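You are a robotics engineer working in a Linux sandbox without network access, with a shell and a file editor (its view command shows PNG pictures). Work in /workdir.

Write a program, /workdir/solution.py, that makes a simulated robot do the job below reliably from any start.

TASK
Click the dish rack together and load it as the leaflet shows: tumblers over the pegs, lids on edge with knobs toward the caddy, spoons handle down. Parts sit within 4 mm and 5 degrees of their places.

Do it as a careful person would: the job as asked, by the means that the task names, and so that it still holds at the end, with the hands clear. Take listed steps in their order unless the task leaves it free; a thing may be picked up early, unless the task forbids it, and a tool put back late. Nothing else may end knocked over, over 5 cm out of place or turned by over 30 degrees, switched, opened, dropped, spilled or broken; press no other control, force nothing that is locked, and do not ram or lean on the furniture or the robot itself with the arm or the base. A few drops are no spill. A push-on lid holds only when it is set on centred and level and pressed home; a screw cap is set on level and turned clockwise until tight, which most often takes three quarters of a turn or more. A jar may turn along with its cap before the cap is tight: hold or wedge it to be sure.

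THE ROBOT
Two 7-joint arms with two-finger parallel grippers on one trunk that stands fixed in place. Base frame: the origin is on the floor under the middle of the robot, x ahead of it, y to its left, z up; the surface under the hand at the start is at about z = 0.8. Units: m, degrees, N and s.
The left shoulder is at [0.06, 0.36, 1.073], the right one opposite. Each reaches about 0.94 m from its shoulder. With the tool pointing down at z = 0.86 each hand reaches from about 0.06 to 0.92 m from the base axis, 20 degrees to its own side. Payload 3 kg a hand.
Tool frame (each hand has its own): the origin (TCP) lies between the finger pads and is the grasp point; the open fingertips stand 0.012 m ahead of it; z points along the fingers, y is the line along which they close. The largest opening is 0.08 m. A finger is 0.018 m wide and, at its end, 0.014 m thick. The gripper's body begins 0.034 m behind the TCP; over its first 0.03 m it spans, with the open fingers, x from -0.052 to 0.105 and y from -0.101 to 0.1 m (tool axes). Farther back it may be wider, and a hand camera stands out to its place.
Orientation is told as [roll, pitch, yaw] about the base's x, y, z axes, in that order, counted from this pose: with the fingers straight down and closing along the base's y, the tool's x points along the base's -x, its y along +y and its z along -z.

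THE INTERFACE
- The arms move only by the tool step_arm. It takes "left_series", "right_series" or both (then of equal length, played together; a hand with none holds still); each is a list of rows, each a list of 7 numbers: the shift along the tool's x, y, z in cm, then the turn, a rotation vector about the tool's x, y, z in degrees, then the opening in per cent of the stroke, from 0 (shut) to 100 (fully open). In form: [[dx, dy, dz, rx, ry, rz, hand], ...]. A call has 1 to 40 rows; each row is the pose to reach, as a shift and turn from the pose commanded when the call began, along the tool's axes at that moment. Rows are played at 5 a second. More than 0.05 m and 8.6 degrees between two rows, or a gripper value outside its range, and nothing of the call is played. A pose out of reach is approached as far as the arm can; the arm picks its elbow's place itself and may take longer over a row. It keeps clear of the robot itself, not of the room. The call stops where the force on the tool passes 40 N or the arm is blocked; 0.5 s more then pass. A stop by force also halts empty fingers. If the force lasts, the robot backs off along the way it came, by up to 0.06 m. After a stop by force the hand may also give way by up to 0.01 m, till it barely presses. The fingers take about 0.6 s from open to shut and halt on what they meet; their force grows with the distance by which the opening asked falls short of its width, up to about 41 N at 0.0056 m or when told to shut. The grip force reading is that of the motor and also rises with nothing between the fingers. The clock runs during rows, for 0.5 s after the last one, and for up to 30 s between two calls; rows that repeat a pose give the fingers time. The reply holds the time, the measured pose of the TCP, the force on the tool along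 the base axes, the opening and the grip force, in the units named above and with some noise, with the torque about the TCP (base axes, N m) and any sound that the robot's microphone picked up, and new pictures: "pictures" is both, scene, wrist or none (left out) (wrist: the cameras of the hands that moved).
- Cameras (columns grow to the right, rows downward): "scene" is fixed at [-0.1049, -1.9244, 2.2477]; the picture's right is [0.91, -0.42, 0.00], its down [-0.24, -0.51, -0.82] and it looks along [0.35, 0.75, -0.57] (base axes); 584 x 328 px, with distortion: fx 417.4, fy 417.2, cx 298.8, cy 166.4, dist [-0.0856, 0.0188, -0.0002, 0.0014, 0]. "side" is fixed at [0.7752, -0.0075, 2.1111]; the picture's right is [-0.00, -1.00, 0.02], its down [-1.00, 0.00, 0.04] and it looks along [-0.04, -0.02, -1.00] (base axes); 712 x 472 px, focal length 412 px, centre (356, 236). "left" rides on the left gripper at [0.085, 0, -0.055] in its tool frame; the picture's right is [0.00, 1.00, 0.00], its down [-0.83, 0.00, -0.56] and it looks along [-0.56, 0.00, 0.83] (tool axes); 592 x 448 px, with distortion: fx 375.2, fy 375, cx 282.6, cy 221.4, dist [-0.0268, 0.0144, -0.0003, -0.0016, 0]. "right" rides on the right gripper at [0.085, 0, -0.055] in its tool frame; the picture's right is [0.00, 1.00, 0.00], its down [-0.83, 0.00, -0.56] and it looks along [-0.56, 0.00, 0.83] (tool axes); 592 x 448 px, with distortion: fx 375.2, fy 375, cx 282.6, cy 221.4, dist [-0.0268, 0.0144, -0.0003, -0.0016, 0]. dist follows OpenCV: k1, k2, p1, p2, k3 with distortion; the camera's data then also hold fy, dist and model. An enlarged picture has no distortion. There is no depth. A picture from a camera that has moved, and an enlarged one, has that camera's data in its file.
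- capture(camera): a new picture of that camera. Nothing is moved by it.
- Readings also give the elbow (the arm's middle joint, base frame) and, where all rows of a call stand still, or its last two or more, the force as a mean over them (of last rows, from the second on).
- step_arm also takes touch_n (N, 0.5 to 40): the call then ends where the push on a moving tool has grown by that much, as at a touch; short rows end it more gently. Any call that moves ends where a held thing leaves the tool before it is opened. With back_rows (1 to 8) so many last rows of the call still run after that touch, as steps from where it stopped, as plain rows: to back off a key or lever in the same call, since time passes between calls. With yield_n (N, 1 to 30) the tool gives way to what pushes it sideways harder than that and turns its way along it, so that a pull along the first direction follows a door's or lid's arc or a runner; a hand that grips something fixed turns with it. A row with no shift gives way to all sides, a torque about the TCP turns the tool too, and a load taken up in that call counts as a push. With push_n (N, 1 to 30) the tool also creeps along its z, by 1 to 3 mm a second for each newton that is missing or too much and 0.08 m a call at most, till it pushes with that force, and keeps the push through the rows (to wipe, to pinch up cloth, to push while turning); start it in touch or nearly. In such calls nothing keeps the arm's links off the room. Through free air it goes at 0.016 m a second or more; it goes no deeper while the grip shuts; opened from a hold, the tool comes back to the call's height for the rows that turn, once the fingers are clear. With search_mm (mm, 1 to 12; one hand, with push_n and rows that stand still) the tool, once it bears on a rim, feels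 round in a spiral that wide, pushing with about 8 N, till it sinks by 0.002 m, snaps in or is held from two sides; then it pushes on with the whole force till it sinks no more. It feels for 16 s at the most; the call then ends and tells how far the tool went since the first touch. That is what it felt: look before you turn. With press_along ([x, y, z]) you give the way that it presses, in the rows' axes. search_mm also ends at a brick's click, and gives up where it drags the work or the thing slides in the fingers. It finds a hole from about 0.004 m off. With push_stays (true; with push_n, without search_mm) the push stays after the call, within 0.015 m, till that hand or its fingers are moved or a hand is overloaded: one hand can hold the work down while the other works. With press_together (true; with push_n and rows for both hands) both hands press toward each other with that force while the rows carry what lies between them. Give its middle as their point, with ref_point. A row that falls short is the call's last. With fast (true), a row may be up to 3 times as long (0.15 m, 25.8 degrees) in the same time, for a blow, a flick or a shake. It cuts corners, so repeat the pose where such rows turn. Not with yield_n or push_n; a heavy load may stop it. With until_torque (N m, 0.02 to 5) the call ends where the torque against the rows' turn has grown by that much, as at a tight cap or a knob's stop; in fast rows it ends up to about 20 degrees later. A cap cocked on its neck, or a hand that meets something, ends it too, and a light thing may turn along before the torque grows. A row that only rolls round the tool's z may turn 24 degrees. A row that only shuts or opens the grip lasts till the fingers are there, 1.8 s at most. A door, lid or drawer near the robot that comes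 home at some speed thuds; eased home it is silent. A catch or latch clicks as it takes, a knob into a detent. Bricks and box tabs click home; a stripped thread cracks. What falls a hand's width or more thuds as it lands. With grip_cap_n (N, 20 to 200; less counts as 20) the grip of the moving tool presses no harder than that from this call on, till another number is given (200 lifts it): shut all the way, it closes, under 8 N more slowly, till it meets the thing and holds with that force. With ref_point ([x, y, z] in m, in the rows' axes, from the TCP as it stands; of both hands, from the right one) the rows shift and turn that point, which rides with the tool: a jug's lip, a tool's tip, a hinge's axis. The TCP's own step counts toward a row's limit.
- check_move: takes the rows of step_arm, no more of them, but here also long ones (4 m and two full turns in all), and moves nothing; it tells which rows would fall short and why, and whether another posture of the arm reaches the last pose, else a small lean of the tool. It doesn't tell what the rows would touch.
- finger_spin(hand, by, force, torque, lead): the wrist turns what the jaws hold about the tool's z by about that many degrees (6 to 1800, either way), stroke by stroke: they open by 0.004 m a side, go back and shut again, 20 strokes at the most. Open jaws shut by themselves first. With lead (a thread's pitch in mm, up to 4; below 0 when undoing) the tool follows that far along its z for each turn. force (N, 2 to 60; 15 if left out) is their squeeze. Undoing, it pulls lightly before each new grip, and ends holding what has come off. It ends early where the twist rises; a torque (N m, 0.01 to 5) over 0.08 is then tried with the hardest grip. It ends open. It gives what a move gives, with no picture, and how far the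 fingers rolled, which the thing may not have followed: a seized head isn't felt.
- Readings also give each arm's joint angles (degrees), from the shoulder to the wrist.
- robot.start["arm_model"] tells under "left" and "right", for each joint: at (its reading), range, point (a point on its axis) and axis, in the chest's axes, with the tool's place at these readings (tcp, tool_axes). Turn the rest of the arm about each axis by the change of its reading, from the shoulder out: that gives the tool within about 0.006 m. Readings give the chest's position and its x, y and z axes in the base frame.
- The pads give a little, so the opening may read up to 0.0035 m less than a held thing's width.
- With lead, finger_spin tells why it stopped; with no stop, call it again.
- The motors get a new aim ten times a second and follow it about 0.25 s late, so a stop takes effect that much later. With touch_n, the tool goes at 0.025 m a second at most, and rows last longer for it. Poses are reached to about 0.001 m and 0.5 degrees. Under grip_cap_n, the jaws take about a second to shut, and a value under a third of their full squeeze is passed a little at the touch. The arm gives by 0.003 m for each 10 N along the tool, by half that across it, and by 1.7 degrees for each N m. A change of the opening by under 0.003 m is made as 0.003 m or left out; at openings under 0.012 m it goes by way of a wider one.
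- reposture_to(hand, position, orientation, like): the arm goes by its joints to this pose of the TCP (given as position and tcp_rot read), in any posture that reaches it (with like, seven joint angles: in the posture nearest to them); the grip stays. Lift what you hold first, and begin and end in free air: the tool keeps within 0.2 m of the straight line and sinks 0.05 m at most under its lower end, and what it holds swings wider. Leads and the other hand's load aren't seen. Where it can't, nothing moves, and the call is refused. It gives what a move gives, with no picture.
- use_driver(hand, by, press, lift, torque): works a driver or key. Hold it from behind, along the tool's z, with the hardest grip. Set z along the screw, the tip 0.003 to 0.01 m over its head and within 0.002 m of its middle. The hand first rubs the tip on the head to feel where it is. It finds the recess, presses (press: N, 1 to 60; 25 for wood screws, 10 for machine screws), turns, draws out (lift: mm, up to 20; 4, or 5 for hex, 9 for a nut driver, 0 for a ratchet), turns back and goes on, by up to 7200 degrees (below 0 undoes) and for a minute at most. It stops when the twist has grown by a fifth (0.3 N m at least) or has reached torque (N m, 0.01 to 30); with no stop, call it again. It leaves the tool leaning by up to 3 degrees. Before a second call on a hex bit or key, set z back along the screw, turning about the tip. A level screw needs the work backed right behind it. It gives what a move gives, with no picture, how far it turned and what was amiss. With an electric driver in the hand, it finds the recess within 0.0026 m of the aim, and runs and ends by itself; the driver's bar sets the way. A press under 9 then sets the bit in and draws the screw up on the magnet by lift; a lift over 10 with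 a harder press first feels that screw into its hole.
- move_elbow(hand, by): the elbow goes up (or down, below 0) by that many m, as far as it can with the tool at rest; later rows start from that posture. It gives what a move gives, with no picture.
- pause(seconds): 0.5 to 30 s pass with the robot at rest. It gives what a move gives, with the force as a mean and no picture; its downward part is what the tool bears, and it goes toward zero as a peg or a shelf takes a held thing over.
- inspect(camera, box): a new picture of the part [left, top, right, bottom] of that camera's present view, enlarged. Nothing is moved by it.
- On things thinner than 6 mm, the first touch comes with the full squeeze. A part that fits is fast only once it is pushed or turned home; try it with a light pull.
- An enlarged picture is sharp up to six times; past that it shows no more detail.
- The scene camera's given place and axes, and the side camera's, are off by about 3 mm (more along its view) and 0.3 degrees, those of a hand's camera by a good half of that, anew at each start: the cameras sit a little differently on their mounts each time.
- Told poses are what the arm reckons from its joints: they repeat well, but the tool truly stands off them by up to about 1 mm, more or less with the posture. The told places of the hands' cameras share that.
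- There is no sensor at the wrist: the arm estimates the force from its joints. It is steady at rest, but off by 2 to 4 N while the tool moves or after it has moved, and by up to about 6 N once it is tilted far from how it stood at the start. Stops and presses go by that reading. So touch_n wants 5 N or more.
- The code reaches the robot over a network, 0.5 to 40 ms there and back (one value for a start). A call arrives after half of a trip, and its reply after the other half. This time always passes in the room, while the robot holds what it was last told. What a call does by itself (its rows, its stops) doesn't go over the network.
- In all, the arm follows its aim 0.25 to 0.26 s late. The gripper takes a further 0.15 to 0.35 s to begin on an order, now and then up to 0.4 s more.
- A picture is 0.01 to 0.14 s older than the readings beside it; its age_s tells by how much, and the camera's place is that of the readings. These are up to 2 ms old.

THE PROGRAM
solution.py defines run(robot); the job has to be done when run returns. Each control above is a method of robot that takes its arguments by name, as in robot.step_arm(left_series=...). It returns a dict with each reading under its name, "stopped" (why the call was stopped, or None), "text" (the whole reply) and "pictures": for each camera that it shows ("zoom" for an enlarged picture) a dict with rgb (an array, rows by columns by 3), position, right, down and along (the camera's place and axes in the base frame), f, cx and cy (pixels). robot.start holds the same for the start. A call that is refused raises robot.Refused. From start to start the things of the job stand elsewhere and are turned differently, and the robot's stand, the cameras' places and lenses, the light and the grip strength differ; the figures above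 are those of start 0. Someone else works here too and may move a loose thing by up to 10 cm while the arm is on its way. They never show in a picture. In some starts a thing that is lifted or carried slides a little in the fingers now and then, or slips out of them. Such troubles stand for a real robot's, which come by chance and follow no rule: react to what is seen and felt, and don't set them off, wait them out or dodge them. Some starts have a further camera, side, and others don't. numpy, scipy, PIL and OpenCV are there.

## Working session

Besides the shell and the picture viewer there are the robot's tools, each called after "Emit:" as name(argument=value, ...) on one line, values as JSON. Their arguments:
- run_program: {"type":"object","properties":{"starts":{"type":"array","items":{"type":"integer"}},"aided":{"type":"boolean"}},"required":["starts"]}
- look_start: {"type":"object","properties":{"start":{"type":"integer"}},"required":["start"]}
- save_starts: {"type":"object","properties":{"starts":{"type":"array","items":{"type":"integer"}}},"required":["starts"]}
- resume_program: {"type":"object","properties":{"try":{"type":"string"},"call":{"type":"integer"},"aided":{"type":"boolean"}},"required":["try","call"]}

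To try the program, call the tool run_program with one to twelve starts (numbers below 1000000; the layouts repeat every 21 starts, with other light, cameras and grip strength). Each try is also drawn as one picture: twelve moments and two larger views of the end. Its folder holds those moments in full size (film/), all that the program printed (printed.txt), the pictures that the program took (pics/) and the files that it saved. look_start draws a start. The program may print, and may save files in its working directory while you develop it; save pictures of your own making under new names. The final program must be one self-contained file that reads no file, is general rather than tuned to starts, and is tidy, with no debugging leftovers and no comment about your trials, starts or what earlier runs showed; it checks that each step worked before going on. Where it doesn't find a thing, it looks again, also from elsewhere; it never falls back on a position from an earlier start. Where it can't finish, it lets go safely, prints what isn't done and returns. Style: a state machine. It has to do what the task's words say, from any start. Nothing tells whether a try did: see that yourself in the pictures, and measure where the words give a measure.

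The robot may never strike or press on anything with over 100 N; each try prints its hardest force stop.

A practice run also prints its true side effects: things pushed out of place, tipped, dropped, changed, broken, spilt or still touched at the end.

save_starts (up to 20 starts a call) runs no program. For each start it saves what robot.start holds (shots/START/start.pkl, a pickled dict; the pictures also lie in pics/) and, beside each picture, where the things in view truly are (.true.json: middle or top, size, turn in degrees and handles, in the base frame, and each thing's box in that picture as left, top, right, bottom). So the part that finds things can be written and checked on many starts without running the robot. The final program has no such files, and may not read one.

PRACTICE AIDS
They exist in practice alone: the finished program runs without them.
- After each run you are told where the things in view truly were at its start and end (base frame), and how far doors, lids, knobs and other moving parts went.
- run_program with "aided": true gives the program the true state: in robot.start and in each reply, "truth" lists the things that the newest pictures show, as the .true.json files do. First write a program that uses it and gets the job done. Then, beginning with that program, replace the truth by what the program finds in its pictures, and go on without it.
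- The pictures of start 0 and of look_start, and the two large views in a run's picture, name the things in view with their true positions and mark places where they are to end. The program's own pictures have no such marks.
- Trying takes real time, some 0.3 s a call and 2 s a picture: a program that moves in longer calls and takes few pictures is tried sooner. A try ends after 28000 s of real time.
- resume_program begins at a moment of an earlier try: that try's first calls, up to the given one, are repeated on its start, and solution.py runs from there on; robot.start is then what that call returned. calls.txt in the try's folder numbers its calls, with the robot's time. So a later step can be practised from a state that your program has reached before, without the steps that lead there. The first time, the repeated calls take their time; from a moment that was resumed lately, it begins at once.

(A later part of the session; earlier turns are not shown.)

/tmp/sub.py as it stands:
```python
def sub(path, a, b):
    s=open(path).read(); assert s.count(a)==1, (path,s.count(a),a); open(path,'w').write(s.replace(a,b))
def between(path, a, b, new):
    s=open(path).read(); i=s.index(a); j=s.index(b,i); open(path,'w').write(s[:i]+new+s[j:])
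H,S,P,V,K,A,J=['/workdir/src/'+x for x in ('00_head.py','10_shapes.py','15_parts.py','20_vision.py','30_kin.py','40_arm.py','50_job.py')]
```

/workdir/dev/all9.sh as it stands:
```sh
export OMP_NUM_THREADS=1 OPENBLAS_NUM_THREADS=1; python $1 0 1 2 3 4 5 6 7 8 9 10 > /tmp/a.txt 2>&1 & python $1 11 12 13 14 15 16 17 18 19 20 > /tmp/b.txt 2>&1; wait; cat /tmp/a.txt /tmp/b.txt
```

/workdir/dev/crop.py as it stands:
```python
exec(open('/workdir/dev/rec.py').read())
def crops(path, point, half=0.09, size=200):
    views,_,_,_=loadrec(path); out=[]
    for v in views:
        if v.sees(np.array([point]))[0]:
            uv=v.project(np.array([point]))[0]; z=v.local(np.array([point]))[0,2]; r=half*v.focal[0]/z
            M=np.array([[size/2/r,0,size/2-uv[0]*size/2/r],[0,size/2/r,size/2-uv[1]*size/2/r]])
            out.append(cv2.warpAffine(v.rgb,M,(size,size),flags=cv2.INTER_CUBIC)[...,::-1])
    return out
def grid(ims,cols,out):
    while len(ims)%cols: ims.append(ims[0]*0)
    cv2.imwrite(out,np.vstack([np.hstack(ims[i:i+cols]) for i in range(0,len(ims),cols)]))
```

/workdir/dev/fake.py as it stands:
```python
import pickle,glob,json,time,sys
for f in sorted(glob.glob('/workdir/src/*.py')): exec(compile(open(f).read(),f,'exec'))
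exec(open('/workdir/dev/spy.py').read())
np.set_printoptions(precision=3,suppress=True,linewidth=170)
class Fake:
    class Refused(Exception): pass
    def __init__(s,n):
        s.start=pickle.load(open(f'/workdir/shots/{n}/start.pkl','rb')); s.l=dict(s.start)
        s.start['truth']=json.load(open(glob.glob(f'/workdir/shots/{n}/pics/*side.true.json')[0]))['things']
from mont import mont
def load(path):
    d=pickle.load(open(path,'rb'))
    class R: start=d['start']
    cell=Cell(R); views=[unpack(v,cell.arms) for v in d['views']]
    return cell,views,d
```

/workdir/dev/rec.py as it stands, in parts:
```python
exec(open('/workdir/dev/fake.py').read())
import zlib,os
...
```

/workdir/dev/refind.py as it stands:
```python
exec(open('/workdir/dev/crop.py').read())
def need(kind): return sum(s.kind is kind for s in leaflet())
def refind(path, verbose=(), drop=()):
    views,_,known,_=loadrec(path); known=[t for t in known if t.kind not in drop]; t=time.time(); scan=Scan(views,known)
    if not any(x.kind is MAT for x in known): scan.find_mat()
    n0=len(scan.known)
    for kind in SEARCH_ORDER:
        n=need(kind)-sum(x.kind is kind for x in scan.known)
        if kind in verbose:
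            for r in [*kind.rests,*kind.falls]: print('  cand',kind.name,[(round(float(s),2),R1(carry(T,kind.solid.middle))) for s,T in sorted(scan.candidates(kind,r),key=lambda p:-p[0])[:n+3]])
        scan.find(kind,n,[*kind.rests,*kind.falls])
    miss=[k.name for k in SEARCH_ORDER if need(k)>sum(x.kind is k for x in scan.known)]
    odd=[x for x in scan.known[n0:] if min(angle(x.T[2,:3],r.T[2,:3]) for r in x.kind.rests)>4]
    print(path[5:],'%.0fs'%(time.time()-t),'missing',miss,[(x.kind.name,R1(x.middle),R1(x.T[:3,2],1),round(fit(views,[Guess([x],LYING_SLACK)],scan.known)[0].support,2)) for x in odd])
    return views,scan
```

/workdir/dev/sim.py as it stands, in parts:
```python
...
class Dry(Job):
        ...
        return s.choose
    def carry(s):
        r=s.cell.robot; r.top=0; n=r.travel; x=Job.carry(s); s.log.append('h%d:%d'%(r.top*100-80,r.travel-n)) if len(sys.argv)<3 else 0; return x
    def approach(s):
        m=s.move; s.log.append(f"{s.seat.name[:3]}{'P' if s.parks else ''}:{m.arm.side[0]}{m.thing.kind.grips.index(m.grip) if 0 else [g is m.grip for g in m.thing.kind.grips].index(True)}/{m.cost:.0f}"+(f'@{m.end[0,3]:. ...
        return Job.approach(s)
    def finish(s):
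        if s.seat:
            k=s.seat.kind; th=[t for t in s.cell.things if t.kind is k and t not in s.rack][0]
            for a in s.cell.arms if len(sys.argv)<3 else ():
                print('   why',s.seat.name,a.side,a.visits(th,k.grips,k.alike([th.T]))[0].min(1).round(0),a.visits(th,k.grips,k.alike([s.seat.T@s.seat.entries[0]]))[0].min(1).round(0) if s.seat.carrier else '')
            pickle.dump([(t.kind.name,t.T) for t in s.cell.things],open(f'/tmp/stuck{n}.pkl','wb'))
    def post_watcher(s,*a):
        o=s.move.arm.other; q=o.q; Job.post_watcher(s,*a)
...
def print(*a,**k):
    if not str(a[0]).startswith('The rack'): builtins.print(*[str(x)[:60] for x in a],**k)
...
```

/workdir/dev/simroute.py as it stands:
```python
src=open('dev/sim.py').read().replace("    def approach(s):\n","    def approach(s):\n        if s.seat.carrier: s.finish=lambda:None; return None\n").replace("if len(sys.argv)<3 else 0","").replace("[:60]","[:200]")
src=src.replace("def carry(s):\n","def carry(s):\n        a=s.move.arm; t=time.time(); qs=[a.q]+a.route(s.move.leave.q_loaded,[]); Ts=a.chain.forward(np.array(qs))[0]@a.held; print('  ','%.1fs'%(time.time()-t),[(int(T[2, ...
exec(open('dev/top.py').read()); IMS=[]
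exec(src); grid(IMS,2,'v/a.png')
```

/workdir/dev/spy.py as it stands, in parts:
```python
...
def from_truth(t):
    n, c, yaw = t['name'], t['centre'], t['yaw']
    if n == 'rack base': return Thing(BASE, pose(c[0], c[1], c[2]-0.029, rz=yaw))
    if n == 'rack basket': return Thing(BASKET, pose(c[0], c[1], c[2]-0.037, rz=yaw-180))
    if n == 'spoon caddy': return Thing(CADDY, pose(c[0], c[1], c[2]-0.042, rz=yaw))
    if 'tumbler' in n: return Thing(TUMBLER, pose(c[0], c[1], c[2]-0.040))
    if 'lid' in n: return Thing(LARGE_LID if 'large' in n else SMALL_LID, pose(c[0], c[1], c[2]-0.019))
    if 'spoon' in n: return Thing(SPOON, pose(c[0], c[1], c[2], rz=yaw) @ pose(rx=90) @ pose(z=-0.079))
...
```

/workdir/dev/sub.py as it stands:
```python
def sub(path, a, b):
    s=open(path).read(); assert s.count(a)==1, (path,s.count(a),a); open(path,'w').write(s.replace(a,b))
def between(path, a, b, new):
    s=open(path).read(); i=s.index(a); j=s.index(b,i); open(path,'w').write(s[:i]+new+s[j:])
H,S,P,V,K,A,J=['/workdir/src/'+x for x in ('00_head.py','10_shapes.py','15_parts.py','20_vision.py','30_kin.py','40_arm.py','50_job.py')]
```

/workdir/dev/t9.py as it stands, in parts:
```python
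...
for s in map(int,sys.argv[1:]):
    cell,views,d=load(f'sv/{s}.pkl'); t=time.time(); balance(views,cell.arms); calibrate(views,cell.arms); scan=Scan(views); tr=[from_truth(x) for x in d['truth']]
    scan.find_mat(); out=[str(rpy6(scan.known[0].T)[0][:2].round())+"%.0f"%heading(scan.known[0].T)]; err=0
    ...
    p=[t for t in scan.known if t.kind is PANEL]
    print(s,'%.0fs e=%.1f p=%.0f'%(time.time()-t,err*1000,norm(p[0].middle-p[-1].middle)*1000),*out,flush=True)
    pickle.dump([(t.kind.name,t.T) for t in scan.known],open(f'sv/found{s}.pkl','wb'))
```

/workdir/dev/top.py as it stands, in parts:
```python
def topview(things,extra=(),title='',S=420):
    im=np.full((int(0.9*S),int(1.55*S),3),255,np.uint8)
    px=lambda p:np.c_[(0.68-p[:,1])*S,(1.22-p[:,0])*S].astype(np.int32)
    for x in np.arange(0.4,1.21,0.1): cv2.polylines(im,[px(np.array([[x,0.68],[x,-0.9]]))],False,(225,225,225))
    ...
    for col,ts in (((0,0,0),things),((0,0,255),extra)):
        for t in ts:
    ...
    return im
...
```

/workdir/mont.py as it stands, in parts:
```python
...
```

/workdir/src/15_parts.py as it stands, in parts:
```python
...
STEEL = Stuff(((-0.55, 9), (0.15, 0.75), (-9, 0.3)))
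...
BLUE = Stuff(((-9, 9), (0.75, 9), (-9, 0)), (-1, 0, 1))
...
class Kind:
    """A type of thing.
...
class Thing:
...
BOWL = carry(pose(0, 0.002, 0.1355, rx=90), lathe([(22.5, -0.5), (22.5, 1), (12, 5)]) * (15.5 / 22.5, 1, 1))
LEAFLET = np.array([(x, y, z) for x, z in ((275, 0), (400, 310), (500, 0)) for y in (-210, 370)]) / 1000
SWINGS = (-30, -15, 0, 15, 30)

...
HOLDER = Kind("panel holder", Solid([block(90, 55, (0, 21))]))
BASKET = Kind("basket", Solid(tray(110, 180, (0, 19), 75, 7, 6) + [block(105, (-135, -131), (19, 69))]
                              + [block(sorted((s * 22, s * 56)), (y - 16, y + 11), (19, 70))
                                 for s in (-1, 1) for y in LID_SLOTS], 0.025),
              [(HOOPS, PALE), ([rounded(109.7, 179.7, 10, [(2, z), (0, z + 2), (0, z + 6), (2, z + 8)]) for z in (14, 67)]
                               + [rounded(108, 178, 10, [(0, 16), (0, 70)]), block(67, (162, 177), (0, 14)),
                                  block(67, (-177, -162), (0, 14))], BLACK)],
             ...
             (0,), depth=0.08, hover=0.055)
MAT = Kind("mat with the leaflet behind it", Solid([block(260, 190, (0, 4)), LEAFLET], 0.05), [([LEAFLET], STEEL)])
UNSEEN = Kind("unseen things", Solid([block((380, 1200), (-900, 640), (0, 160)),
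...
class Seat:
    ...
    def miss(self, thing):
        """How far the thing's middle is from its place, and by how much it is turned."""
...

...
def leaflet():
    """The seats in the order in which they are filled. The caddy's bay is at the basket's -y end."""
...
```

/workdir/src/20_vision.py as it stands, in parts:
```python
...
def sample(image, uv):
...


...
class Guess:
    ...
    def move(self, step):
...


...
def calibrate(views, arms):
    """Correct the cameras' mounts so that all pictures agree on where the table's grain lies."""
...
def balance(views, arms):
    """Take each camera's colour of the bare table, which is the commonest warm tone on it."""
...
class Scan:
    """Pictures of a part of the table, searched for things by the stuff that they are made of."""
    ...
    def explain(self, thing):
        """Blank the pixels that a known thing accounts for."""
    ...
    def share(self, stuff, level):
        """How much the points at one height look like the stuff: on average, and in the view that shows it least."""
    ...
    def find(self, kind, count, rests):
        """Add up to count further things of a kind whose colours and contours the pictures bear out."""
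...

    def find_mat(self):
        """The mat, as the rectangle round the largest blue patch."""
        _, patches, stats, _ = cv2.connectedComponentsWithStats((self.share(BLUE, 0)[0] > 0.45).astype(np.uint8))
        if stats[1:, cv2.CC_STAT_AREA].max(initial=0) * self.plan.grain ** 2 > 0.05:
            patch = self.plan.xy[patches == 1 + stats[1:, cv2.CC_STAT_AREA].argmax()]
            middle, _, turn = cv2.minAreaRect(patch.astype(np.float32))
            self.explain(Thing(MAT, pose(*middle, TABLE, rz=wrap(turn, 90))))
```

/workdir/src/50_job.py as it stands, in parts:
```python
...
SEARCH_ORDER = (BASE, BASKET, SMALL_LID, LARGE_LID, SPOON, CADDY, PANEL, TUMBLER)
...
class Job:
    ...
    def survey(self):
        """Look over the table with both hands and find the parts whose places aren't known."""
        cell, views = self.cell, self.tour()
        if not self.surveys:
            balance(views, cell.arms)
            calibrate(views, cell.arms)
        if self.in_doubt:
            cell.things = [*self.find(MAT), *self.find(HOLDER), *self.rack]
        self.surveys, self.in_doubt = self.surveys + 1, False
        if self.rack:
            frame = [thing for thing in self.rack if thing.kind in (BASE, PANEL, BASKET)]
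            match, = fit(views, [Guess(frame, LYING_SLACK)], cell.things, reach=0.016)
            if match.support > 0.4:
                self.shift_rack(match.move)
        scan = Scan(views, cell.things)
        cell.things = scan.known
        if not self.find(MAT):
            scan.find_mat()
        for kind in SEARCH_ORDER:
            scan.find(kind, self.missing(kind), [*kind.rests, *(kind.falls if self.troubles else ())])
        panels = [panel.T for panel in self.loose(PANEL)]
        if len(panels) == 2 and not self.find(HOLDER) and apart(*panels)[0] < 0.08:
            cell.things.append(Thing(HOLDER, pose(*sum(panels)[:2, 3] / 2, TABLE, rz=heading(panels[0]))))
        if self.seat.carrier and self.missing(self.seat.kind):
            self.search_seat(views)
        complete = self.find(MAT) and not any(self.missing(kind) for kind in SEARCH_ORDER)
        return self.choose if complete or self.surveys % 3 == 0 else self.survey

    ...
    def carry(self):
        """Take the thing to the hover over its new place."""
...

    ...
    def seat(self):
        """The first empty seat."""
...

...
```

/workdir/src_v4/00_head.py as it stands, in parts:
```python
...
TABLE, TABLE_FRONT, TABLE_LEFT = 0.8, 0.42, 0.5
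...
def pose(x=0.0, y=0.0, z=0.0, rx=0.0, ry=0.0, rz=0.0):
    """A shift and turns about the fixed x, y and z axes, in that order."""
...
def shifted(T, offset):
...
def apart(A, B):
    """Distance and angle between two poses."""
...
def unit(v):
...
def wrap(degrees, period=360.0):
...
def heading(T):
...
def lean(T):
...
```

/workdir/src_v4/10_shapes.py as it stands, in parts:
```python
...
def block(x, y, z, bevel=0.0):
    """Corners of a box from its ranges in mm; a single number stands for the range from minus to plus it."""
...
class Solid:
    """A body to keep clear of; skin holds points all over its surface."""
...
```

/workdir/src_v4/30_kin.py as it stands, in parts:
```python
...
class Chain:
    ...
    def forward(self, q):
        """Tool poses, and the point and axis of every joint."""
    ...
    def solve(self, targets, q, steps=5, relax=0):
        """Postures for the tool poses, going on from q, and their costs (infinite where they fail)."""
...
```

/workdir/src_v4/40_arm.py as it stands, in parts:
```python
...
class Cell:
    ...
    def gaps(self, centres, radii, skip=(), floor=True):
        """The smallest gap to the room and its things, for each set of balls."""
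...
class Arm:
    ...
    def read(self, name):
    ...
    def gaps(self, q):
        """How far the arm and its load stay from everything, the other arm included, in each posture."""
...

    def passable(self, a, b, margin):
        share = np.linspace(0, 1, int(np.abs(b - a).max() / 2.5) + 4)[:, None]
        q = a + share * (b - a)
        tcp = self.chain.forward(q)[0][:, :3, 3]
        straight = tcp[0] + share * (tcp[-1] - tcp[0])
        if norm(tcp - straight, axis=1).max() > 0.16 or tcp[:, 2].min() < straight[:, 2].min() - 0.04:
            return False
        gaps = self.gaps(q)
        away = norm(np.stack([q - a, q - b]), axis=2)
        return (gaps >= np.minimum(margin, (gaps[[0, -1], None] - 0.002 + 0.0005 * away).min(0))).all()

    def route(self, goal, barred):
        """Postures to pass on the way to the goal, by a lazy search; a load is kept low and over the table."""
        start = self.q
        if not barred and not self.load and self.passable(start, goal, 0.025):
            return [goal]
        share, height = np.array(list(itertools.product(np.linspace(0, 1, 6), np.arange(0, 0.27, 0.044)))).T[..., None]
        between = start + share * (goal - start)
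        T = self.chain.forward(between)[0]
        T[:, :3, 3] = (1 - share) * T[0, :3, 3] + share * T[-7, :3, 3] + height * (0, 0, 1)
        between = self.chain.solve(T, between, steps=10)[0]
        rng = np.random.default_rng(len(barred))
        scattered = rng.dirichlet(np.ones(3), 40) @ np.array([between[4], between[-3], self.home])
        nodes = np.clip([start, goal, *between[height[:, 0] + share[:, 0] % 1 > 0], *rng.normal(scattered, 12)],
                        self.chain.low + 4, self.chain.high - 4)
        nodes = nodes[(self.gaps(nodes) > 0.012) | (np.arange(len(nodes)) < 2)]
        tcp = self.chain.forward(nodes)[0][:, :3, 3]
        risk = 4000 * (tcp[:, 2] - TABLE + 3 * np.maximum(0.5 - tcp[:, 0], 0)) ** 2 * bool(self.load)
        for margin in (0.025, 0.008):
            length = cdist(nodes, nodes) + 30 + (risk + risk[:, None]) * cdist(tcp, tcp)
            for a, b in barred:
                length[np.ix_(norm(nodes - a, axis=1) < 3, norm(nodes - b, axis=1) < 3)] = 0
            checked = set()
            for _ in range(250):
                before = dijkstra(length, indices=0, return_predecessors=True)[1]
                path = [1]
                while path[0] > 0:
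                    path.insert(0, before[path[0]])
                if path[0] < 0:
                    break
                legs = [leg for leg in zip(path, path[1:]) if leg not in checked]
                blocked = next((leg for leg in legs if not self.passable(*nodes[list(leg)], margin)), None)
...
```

View /workdir/v/a.png

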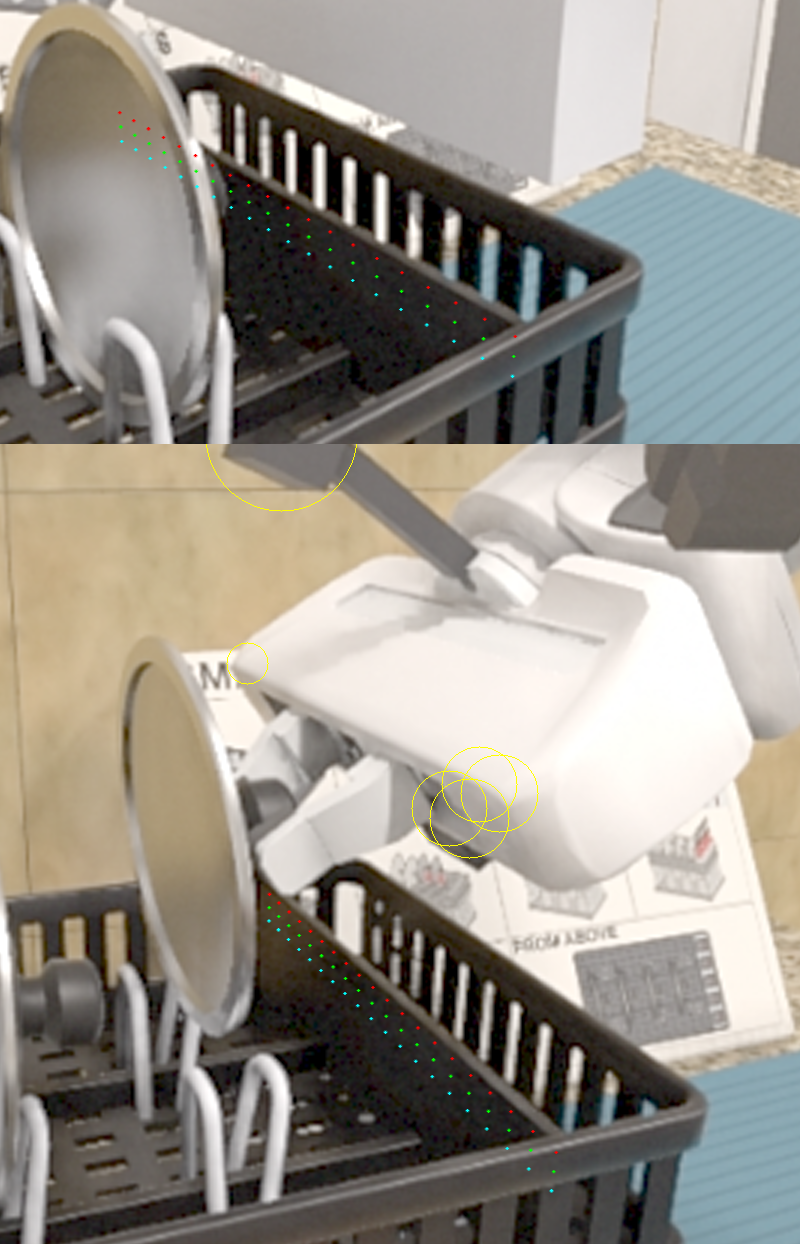

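```bash
cd /workdir && sed -i 's/for T in Ts\],n))/for T in Ts],sys.argv[1+len(IMS)]))/' dev/simroute.py && python dev/simroute.py 0 1 5 6 7 10 | grep -v "Not done"
```

```text
   0.4s [(50, 0), (136, 2), (49, 0)]
0 2s 16 4 bas:l2/7@0.76,-0.01,176 h16:2
   2.8s [(50, 0), (94, 0), (342, 24), (137, 0), (49, 0)]
1 7s 18 6 bas:r9/4@0.76,-0.07,176 h37:4
   2.6s [(50, 0), (138, 0), (226, 0), (178, 3), (93, 0), (49, 0)]
5 6s 19 7 bas:r7/4@0.76,-0.06,-176 h25:5
   0.7s [(50, 0), (128, 11), (93, 0), (49, 0)]
6 2s 17 5 bas:r9/6@0.76,-0.09,180 h17:3
   0.2s [(49, 0), (100, 20), (134, 6), (50, 0)]
7 1s 17 5 bas:r9/5@0.77,-0.09,-172 h17:3
   0.6s [(49, 0), (181, 0), (180, 2), (50, 0)]
10 2s 17 5 bas:r7/3@0.76,-0.06,-176 h21:3
```

View /workdir/v/a.png

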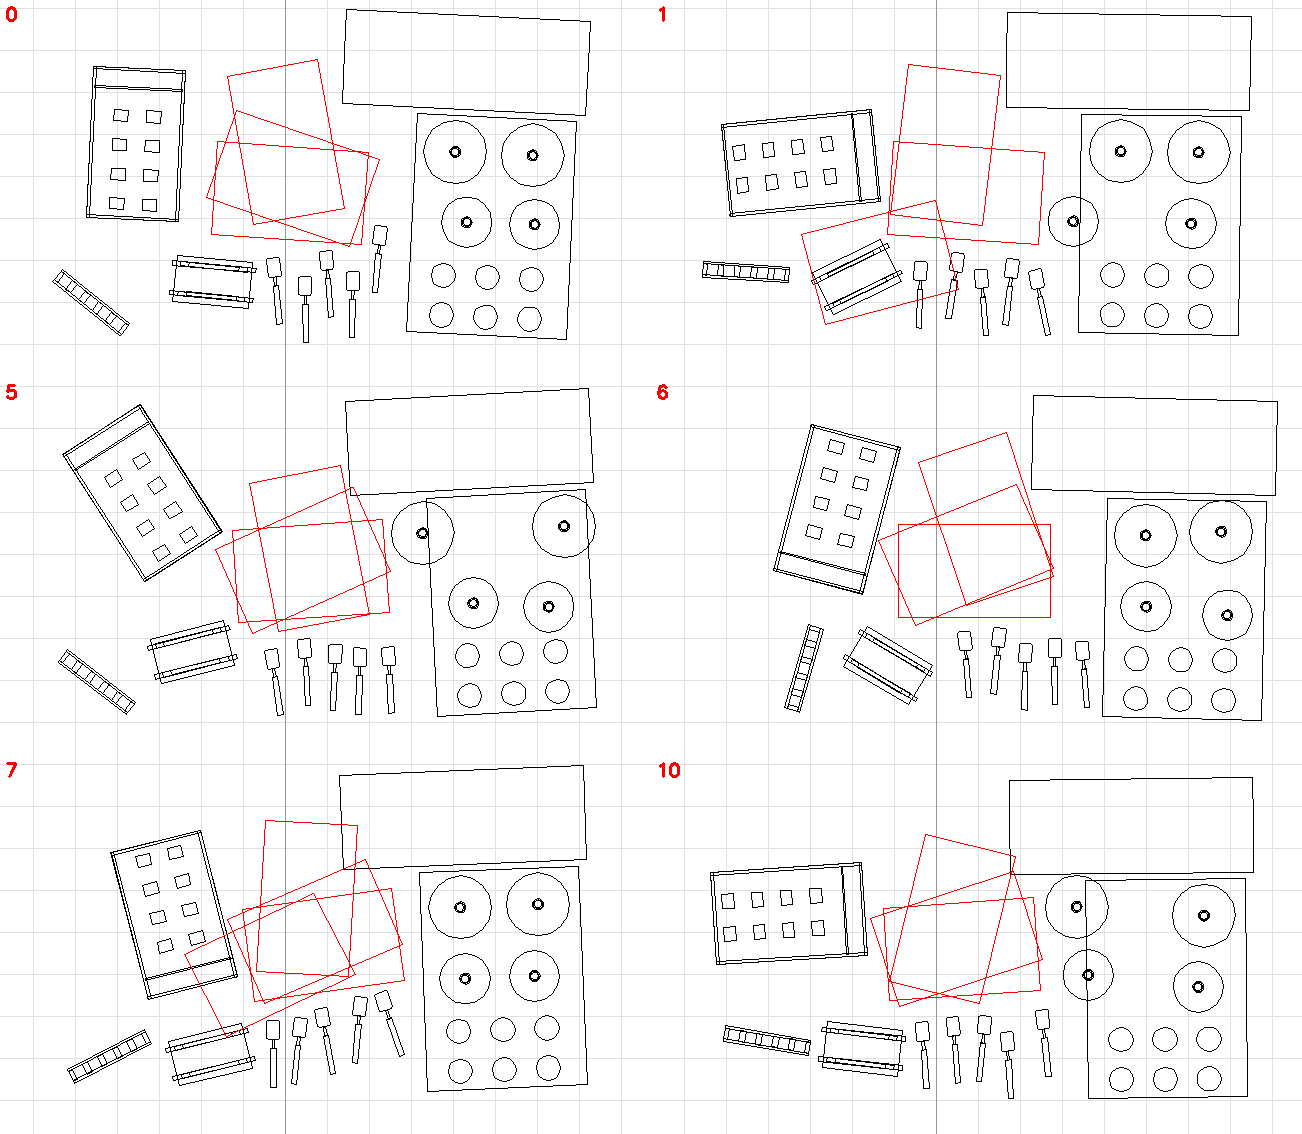

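```bash
cd /workdir && python - <<'EOF'
exec(open('/workdir/dev/sub.py').read())
between(A,'''    def route(self, goal, barred):''','''        tcp = self.chain.forward(nodes)[0][:, :3, 3]''','''    def waypoints(self, goal, seed):
        """Free postures for a way to the goal: at several heights, shifted and turned by shares, and at random."""
        shares = [(k / 4, k / 4) for k in range(5)] + [(0.5, 0), (1, 0), (1, 0.33), (1, 0.67), (0, 1)]
        shift, turn, height = np.array([(*pair, z) for z in np.arange(0, 0.27, 0.044) for pair in shares]).T[..., None]
        q = self.q + turn * (goal - self.q)
        T = self.chain.forward(q)[0]
        pivots = carry(T, [carry(self.held, self.load.kind.solid.middle) if self.load else np.zeros(3)])[:, 0]
        q = self.chain.solve(shifted(T, pivots[0] + shift * (pivots[4] - pivots[0]) + height * (0, 0, 1) - pivots), q,
                             steps=12)[0]
        rng = np.random.default_rng(seed)
        scattered = rng.normal(rng.dirichlet(np.ones(3), 40) @ np.array([q[40], q[44], self.home]), 12)
        q = np.clip([*np.delete(q, (0, 4), 0), *scattered], self.chain.low + 4, self.chain.high - 4)
        return q[self.gaps(q) > 0.012]

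    def route(self, goal, barred):
        """Postures to pass on the way to the goal, by a lazy search; a load is kept low and over the table."""
        if not barred and not self.load and self.passable(self.q, goal, 0.025):
            return [goal]
        nodes = np.array([self.q, goal, *self.waypoints(goal, len(barred))])
''')
EOF
python dev/simroute.py 0 1 5 6 7 10 | grep -v "Not done"
```

```text
   0.5s [(50, 0), (138, 3), (49, 0)]
0 2s 16 4 bas:l2/7@0.76,-0.01,176 h17:2
   5.1s [(50, 0), (182, 0), (93, 0), (49, 0)]
1 11s 17 5 bas:r9/4@0.76,-0.07,176 h21:3
   7.2s [(50, 0), (138, 0), (94, 4), (49, 0)]
5 16s 17 5 bas:r7/4@0.76,-0.06,-176 h16:3
   0.5s [(50, 0), (95, 15), (49, 0)]
6 2s 16 4 bas:r9/6@0.76,-0.09,180 h13:2
   0.6s [(49, 0), (100, 20), (138, 7), (50, 0)]
7 2s 17 5 bas:r9/5@0.77,-0.09,-172 h17:3
   0.7s [(49, 0), (138, 4), (138, 4), (50, 0)]
10 3s 17 5 bas:r7/3@0.76,-0.06,-176 h16:3
```

```bash
cd /workdir && python - <<'EOF'
exec(open('/workdir/dev/sub.py').read())
between(A,'''    def passable(self, a, b, margin):''','''    def route(self, goal, barred):''','''    def passable(self, a, b, margin):
        """Whether the joints can go straight from one posture to another; a coarse test comes first."""
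        for count in (5, int(np.abs(b - a).max() / 2.5) + 4):
            q = np.linspace(a, b, count)
            tcp = self.chain.forward(q)[0][:, :3, 3]
            straight = np.linspace(tcp[0], tcp[-1], count)
            if norm(tcp - straight, axis=1).max() > 0.16 or tcp[:, 2].min() < straight[:, 2].min() - 0.04:
                return False
            gaps, away = self.gaps(q), norm(np.stack([q - a, q - b]), axis=2)
            if (gaps < np.minimum(margin, (gaps[[0, -1], None] - 0.002 + 0.0005 * away).min(0))).any():
                return False
        return True

    def waypoints(self, goal, seed):
        """Free postures for a way to the goal: shifted and turned by shares at several heights, and some at random."""
        shares = [(k / 4, k / 4) for k in range(5)] + [(0.5, 0), (1, 0), (1, 0.33), (1, 0.67), (0, 1)]
        shift, turn, height = np.array([(*pair, z) for z in np.arange(0, 0.27, 0.044) for pair in shares]).T[..., None]
        q = self.q + turn * (goal - self.q)
        T = self.chain.forward(q)[0]
        up = np.einsum("nij,nj->ni", T[:, :3, :3], unit((1 - turn) * T[0, 2, :3] + turn * T[4, 2, :3]))
        T[:, :3, :3] = Rotation.from_rotvec(np.cross(up, (0, 0, 1))).as_matrix() @ T[:, :3, :3]
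        pivots = carry(T, [carry(self.held, self.load.kind.solid.middle) if self.load else np.zeros(3)])[:, 0]
        T = shifted(T, (1 - shift) * pivots[0] + shift * pivots[4] + height * (0, 0, 1) - pivots)
        q = self.chain.solve(T, q, steps=12)[0]
        rng = np.random.default_rng(seed)
        scattered = rng.normal(rng.dirichlet(np.ones(3), 40) @ np.array([q[40], q[44], self.home]), 12)
        q = np.clip([*np.delete(q, (0, 4), 0), *scattered], self.chain.low + 4, self.chain.high - 4)
        return q[self.gaps(q) > 0.012]

''')
sub(A,'''        risk = 4000 * (tcp[:, 2] - TABLE + 3 * np.maximum(0.5 - tcp[:, 0], 0)) ** 2 * bool(self.load)
        for margin in (0.025, 0.008):
            length = cdist(nodes, nodes) + 30 + (risk + risk[:, None]) * cdist(tcp, tcp)
''','''        risk = ((tcp[:, 2] - TABLE + 3 * np.maximum(0.5 - tcp[:, 0], 0)) / 0.12) ** 2 * bool(self.load)
        for margin in (0.025, 0.008):
            length = (cdist(nodes, nodes) + 20) * (1 + risk + risk[:, None])
''')
sub(A,"for _ in range(250):","for _ in range(600):")
EOF
python dev/simroute.py 0 1 5 6 7 10 | grep -v "Not done"
```

```text
   0.5s [(50, 0), (50, 0), (138, 0), (49, 0)]
0 2s 17 5 bas:l2/7@0.76,-0.01,176 h16:3
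   2.1s [(50, 0), (94, 0), (342, 24), (137, 0), (49, 0)]
1 6s 18 6 bas:r9/4@0.76,-0.07,176 h37:4
   1.4s [(50, 0), (138, 0), (94, 0), (94, 0), (93, 0), (49, 0)]
5 4s 19 7 bas:r7/4@0.76,-0.06,-176 h16:5
   0.5s [(50, 0), (50, 0), (50, 0), (94, 0), (49, 0)]
6 2s 18 6 bas:r9/6@0.76,-0.09,180 h12:4
   0.3s [(49, 0), (100, 20), (181, 0), (50, 0)]
7 2s 17 5 bas:r9/5@0.77,-0.09,-172 h21:3
   0.5s [(49, 0), (138, 0), (94, 0), (50, 0), (50, 0)]
10 2s 18 6 bas:r7/3@0.76,-0.06,-176 h16:4
```

```bash
cd /workdir && cat > dev/e20.py <<'EOF'
src=open('dev/sim.py').read().replace("    def approach(s):\n","    def approach(s):\n        if s.seat.carrier: s.finish=lambda:None; return None\n").replace("[:60]","[:900]")
src=src.replace("def carry(s):\n","""def carry(s):
        a=s.move.arm; g=s.move.leave.q_loaded; G=a.gaps; a.gaps=lambda q:np.ones(len(q)); W=a.waypoints(g,0); a.gaps=G
        W=np.vstack([a.q,W[:3],g,W[3:68]]); print((G(W)*1000).reshape(7,10).round())
        def worst(q):
            all_=s.cell.things; out=[]
            for t in all_:
                s.cell.things=[t]; out.append((round(float(G(q).min()*1000)),t.kind.name[:6]))
            s.cell.things=all_; return sorted(out)[:2]
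        print(worst(a.q),[worst(W[k]) for k in (1,2,5,6,11,12,15,16,21,22)])
        print([int(lean(T)) for T in a.chain.forward(W[:30])[0]@a.held])
        return None
""")
exec(src)
EOF
python dev/e20.py 1 7 | grep -v "Not done"
```

```text
[[  14.   -3.   -1.   -3.   18.    2.   31.   27.   -1. -187.]
 [  14.   19.   19.   19.   18.   18.   31.   27.   19.   40.]
 [  14.   31.   31.   28.   18.   32.   31.   27.   37.  -70.]
 [  14.   40.   40.   40.   40.   40.   40.   40.   40.   40.]
 [  16.   40.   40.   40.   40.   40.   40.   40.   40.  -34.]
 [  32.   40.   40.   40.   40.   40.   40.   40.   40.   40.]
 [  40.   40.   40.   40.   40.   40.   40.   40.   40.   40.]]
[(14, 'mat wi'), (28, 'basket')] [[(-3, 'basket'), (7, 'mat wi')], [(-1, 'basket'), (17, 'mat wi')], [(2, 'mat wi'), (34, 'panel')], [(31, 'panel'), (40, 'base')], [(19, 'mat wi'), (20, 'basket')], [(19, 'basket'), (27, 'mat wi')], [(18, 'mat wi'), (34, 'panel')], [(31, 'panel'), (40, 'base')], [(31, 'mat wi'), (40, 'base')], [(31, 'mat wi'), (40, 'base')]]
[0, 0, 0, 0, 0, 0, 0, 0, 0, 22, 0, 0, 0, 0, 0, 0, 0, 0, 0, 11, 0, 0, 0, 0, 0, 0, 0, 0, 0, 20]
1 1s 9 2 bas:r9/4@0.76,-0.07,176
[[-38. -29. -18.  -6.  31. -25.  19.  18.   9. -38.]
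 [-38. -13.  -2.  10.  37. -12.  35.  26.  21. -22.]
 [-38.  -7.  -2.  27.  40.   5.  40.  38.  40.  -3.]
 [-28.  10.  14.  40.  40.  19.  40.  40.  40.  17.]
 [-11.  23.  17.  40.  40.  35.  40.  40.  40.  38.]
 [  2.  29.  24.  40.  40.  40.  40.  40.  40. -48.]
 [ 19.  40.  39.  40.  40.  40.  40.  40.  40.  40.]]
[(-38, 'mat wi'), (40, 'base')] [[(-29, 'mat wi'), (13, 'basket')], [(-18, 'mat wi'), (0, 'basket')], [(-25, 'mat wi'), (40, 'base')], [(19, 'mat wi'), (40, 'base')], [(-13, 'mat wi'), (24, 'basket')], [(-2, 'mat wi'), (19, 'basket')], [(-12, 'mat wi'), (40, 'base')], [(35, 'mat wi'), (40, 'base')], [(-7, 'mat wi'), (40, 'base')], [(-2, 'mat wi'), (40, 'base')]]
[0, 0, 0, 0, 0, 0, 0, 0, 0, 0, 0, 0, 0, 0, 0, 0, 0, 0, 0, 0, 0, 0, 0, 0, 0, 0, 0, 0, 0, 0]
7 1s 9 2 bas:r9/5@0.77,-0.09,-172
```

```bash
cd /workdir && python - <<'EOF'
exec(open('/workdir/dev/fake.py').read())
names=set()
for f in glob.glob('shots/*/pics/*.true.json'):
    names|={t['name'] for t in json.load(open(f))['things']}
print(names)
ims=[]
for s in range(21):
    cell,views,d=load(f'sv/{s}.pkl'); balance(views,cell.arms); scan=Scan(views); a=scan.share(STEEL,0)[0]; scan.find_mat(); M=scan.known[0]
    # resample in mat frame
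    xs,ys=np.meshgrid(np.arange(0.62,0.2,-0.004),np.arange(0.5,-0.35,-0.004),indexing='ij')
    p=carry(M.T,np.dstack([xs,ys,0*xs]).reshape(-1,3)).reshape(*xs.shape,3)
    ij=(p[...,:2]-scan.plan.low)/scan.plan.grain
    im=cv2.cvtColor((sample(a,ij[...,::-1])*255).astype(np.uint8),cv2.COLOR_GRAY2BGR)
    f=lambda x,y:(int((0.5-y)/0.004),int((0.62-x)/0.004))
    cv2.rectangle(im,f(0.275,0.37),f(0.5,-0.21),(0,0,255)); cv2.putText(im,'%d %.0f %.0f %.0f'%(s,M.T[0,3]*1e3,M.T[1,3]*1e3,heading(M.T)),(2,100),0,0.4,(0,255,255)); ims.append(im)
while len(ims)%6: ims.append(im*0)
cv2.imwrite('v/a.png',np.vstack([np.hstack(ims[i:i+6]) for i in range(0,24,6)]))
EOF
```

```text
{'large washed lid', 'rack base', 'spoon caddy', 'rack basket', 'small tumbler', 'red-handled spoon', 'small washed lid'}
```

View /workdir/v/a.png

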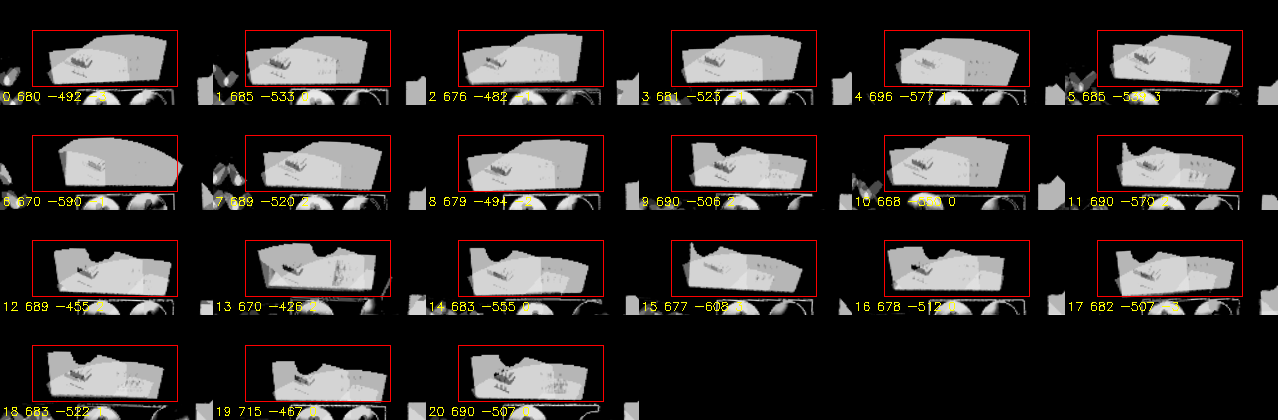

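```bash
cd /workdir && python - <<'EOF'
exec(open('/workdir/dev/sub.py').read())
sub(P,"LEAFLET = np.array([(x, y, z) for x, z in ((275, 0), (400, 310), (500, 0)) for y in (-210, 370)]) / 1000\n","WEDGE = np.array([(x, y, z) for x, z in ((-8, 0), (117, 310), (217, 0)) for y in (-500, 8)]) / 1000\n")
sub(P,'''MAT = Kind("mat with the leaflet behind it", Solid([block(260, 190, (0, 4)), LEAFLET], 0.05), [([LEAFLET], STEEL)])''','''MAT = Kind("mat", Solid([block(260, 190, (0, 4))], 0.05))
STAND = Kind("leaflet on its stand", Solid([WEDGE], 0.05), [([WEDGE], STEEL)])''')
between(V,'''    def find_mat(self):''','''@@@''','') if 0 else None
s=open(V).read(); s=s[:s.index("    def find_mat(self):")]+'''    def patch(self, stuff, zone=True):
        """The points of the largest patch of a stuff on the table, if it is at least as large as a hand."""
        _, labels, stats, _ = cv2.connectedComponentsWithStats(np.uint8((self.share(stuff, 0)[0] > 0.45) & zone))
        areas = np.r_[0.02, stats[1:, cv2.CC_STAT_AREA] * self.plan.grain ** 2]
        return self.plan.xy[(labels == areas.argmax()) & (labels > 0)]

    def find_furnishings(self):
        """The mat, as the rectangle round the blue patch, and the leaflet, by the left end of its lower edge."""
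        blue = self.patch(BLUE)
        pale = self.patch(STEEL, (self.plan.xy[..., 0] > 0.93) & (np.abs(self.plan.xy[..., 1] + 0.4) < 0.42))
        if len(blue) and len(pale):
            middle, _, turn = cv2.minAreaRect(blue.astype(np.float32))
            self.explain(Thing(MAT, pose(*middle, TABLE, rz=wrap(turn, 90))))
            front = np.percentile(pale[:, 0], 2)
            self.explain(Thing(STAND, pose(front, pale[pale[:, 0] < front + 0.05, 1].max(), TABLE)))
'''; open(V,'w').write(s)
sub(J,"scan.find_mat()","scan.find_furnishings()")
sub(J,"cell.things = [*self.find(MAT), *self.find(HOLDER), *self.rack]","cell.things = [*self.find(MAT), *self.find(STAND), *self.find(HOLDER), *self.rack]")
sub(A,"for margin in (0.025, 0.008):","for margin in (0.012 if self.load else 0.025, 0.006):")
EOF
sed -i 's/find_mat/find_furnishings/' dev/refind.py
cat > dev/all_find.py <<'EOF'
exec(open('dev/fake.py').read())
for s in map(int,sys.argv[1:]):
    cell,views,d=load(f'sv/{s}.pkl'); t=time.time(); balance(views,cell.arms); calibrate(views,cell.arms); scan=Scan(views); tr=[from_truth(x) for x in d['truth']]
    scan.find_furnishings(); err=0; miss=[]
    for kind in SEARCH_ORDER:
        n=sum(x.kind is kind for x in leaflet()); scan.find(kind,n,kind.rests); f=[x for x in scan.known if x.kind is kind]
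        if len(f)<n: miss.append(kind.name)
        for x in tr:
            if x.kind is kind: err=max(err,min([norm(x.middle-th.middle)+(kind is BASKET)*apart(x.T,th.T)[1]/1e3 for th in f],default=1))
    print(s,'%.0fs e=%.1f'%(time.time()-t,err*1000),miss,(carry(inv(scan.known[0].T),scan.known[1].T[:3,3])*1000).round(),(scan.known[1].T[:2,3]*1000).round(),flush=True)
    pickle.dump([(t.kind.name,t.T) for t in scan.known],open(f'sv/found{s}.pkl','wb'))
EOF
bash dev/all9.sh dev/all_find.py
```

```text
0 48s e=1.5 [] [286. 290.   0.] [ 980. -215.]
1 39s e=2.6 [] [285. 356.   0.] [ 975. -180.]
2 37s e=2.0 [] [296. 338.   0.] [ 975. -150.]
3 35s e=2.3 [] [296. 315.   0.] [ 985. -215.]
4 35s e=2.0 [] [292. 306.   0.] [ 980. -265.]
5 31s e=2.8 [] [312. 307.   0.] [ 980. -215.]
6 35s e=2.3 [] [295. 237.   0.] [ 970. -360.]
7 39s e=2.5 [] [302. 291.   0.] [ 980. -215.]
8 31s e=2.0 [] [281. 318.   0.] [ 970. -185.]
9 41s e=2.8 [] [298. 283.   0.] [ 980. -215.]
10 33s e=2.7 [] [307. 335.   0.] [ 970. -210.]
11 53s e=2.1 [] [305. 269.   0.] [ 985. -290.]
12 42s e=2.9 [] [300. 265.   0.] [ 980. -180.]
13 41s e=2.0 [] [313. 287.   0.] [ 975. -130.]
14 40s e=2.5 [] [287. 313.   0.] [ 970. -245.]
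15 40s e=2.1 [] [321. 302.   0.] [ 980. -290.]
16 39s e=2.1 [] [307. 337.   0.] [ 985. -175.]
17 43s e=1.4 [] [283. 269.   0.] [ 975. -250.]
18 39s e=3.3 [] [306. 299.   0.] [ 980. -215.]
19 39s e=2.5 [] [282. 252.   0.] [ 995. -215.]
20 37s e=1.7 [] [290. 307.   0.] [ 980. -200.]
```

```bash
cd /workdir && python dev/simroute.py 0 1 5 6 7 10 | grep -v "Not done"; time bash dev/all9.sh dev/sim.py
```

```text
   0.1s [(50, 0), (49, 0)]
0 1s 15 3 bas:l2/7@0.76,-0.01,176 h8:1
   0.9s [(50, 0), (182, 0), (94, 0), (49, 0)]
1 3s 17 5 bas:r9/4@0.76,-0.07,176 h21:3
   0.1s [(50, 0), (50, 0), (49, 0)]
5 1s 16 4 bas:r7/4@0.76,-0.06,-176 h8:2
   0.2s [(50, 0), (50, 0), (49, 0)]
6 1s 16 4 bas:r9/6@0.76,-0.08,180 h8:2
   0.6s [(49, 0), (93, 0), (93, 0), (49, 0)]
7 2s 17 5 bas:r9/5@0.77,-0.09,-172 h12:3
   0.5s [(49, 0), (49, 0), (94, 0), (50, 0)]
10 2s 17 5 bas:r7/3@0.76,-0.06,-176 h12:3
0 38s 371 138 bas:l2/7@0.76,-0.01,176 cad:r22/6 spoP:l7/10@0.50,-0.10,150
1 44s 364 141 bas:r9/4@0.76,-0.07,176 lid:r1/5 cad:l25/6
2 57s 377 144 bas:r5/1@0.76,-0.08,180 cadP:l1/3@0.61,0.17,0
3 38s 374 141 bas:r5/1@0.76,-0.10,180 cadP:l0/4@0.66,0.22,-120
4 42s 372 139 bas:r5/1@0.76,-0.11,180 basP:l33/4@0.86,0.35,90 cad:r22/6 spo:r0/8
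5 30s 358 135 bas:r7/4@0.76,-0.06,-176 cad:r22/6 spo:r0/8
6 31s 372 139 bas:r9/6@0.76,-0.08,180 basP:l9/7@0.84,0.25,-90
choose: no arm can bring a spoon to its seat
Not done: spoon 1, spoon 2, spoon 3, spoon 4, spoon 5
7 25s 279 101 bas:r9/5@0.77,-0.09,-172 cadP:l0/4@0.64,0.22,-90
8 58s 374 141 bas:r5/1@0.76,-0.09,180 lid:r1/5 cadP:l0/10@0.76,0.22,180 cad:r25/8
9 65s 375 142 bas:r5/2@0.77,-0.09,176 lid:r1/5 cadP:l1/4@0.64,0.15,30
10 42s 361 138 bas:r7/3@0.76,-0.06,-176 lid:r1/5 cad:r22/6 spo:r0/8
11 33s 360 137 bas:r5/1@0.76,-0.10,180 cad:r22/6
12 69s 357 134 bas:r5/2@0.76,-0.05,180 cad:l25/6
13 60s 358 135 bas:r5/3@0.76,-0.03,180 bas:l65/5
14 37s 377 144 bas:r5/2@0.77,-0.13,180 cadP:l19/4@0.66,0.20,120 spo:r0/8
15 38s 369 136 bas:r5/1@0.76,-0.14,180 basP:l6/4@0.79,0.27,-60 spo:r0/8
16 56s 391 148 bas:r5/1@0.76,-0.10,180 basP:l30/6@0.91,0.25,90 cadP:l3/4@0.66,0.22,90
17 43s 359 136 bas:r5/1@0.76,-0.09,180 cad:r25/8
18 53s 387 144 bas:r5/2@0.77,-0.10,180 basP:l32/4@0.86,0.32,90 cadP:l14/8@0.56,0.40,30 cad:r22/6 spo:r0/8
19 52s 377 144 bas:r3/4@0.78,-0.08,180 lid:r1/5 cadP:l0/3@0.49,0.22,-90 spo:r0/8
20 56s 378 145 bas:r5/1@0.76,-0.09,180 cadP:l5/4@0.69,0.22,60
real	8m16.827s
user	15m58.215s
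sys	0m1.373s
```

```bash
cd /workdir && cat dev/why.py | head -30; python dev/sim.py 7 | cut -c1-700
```

```text
exec(open('dev/fake.py').read()); exec(open('dev/top.py').read())
kinds={k.name:k for k in list(globals().values()) if isinstance(k,Kind)}
def stuck(n):
    d=pickle.load(open(f'sv/{n}.pkl','rb'))
    class R: start=d['start']
    cell=Cell(R); cell.things=[Thing(kinds[k],T) for k,T in pickle.load(open(f'/tmp/stuck{n}.pkl','rb'))]
    return cell
def of(cell,k): return [t for t in cell.things if t.kind is k]
def why(cell,arm,th,g,place):
    T=place@g.T; out=[]
    for name,way in (('up',np.array([0,0,.1])),('back',-.1*T[:3,2])):
        worst=min(((t.kind.solid.distance(carry(inv(t.T),c[0]),0.1)-r).min(),t.kind.name[:6],sh) for sh in (0,.15,.35,.65,1) for c,r in [hand_balls(shifted(T,sh*way)[None],g.opening)] for t in [x for x in cell.things if x is not th]+[Thing(th.kind,place)])
        out.append(f'{name} {worst[0]*1000:.0f} {worst[1]} {worst[2]}')
    q,c=arm.chain.postures(T[None]); links=cell.gaps(*arm.chain.link_balls(q[0]),[th])
    return ' | '.join(out)+f" | wrist {norm(T[:3,3]-0.21*T[:3,2]-arm.chain.shoulder):.2f} ik {c.min():.1f} links {links[c[0].argmin()]*1000:.0f}"
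choose: no arm can bring a spoon to its seat
   why spoon 1 left [inf  4.  3.  3. inf inf  4.  2.  2. inf] [inf inf inf inf inf inf inf inf inf inf]
   why spoon 1 right [ 2.  3. inf inf inf inf  3. inf inf inf] [inf inf inf inf inf inf inf inf inf inf]
Not done: spoon 1, spoon 2, spoon 3, spoon 4, spoon 5
7 26s 279 101 bas:r9/5@0.77,-0.09,-172 h12:3 end:l5/2 h23:2 end:r5/1 h23:2 tum:r4/3 h24:3 tum:r5/2 h19:4 tum:r7/2 h28:2 tum:r2/2 h16:2 tum:r0/1 h24:2 tum:r7/2 h24:4 bas:l5/3 h24:2 lid:r1/3 h35:3 lid:r2/2 h35:3 lid:r2/4 h31:4 lid:r3/4 h33:3 cadP:l0/4@0.64,0.22,-90 h17:1 cad:r5/2 h42:4
```

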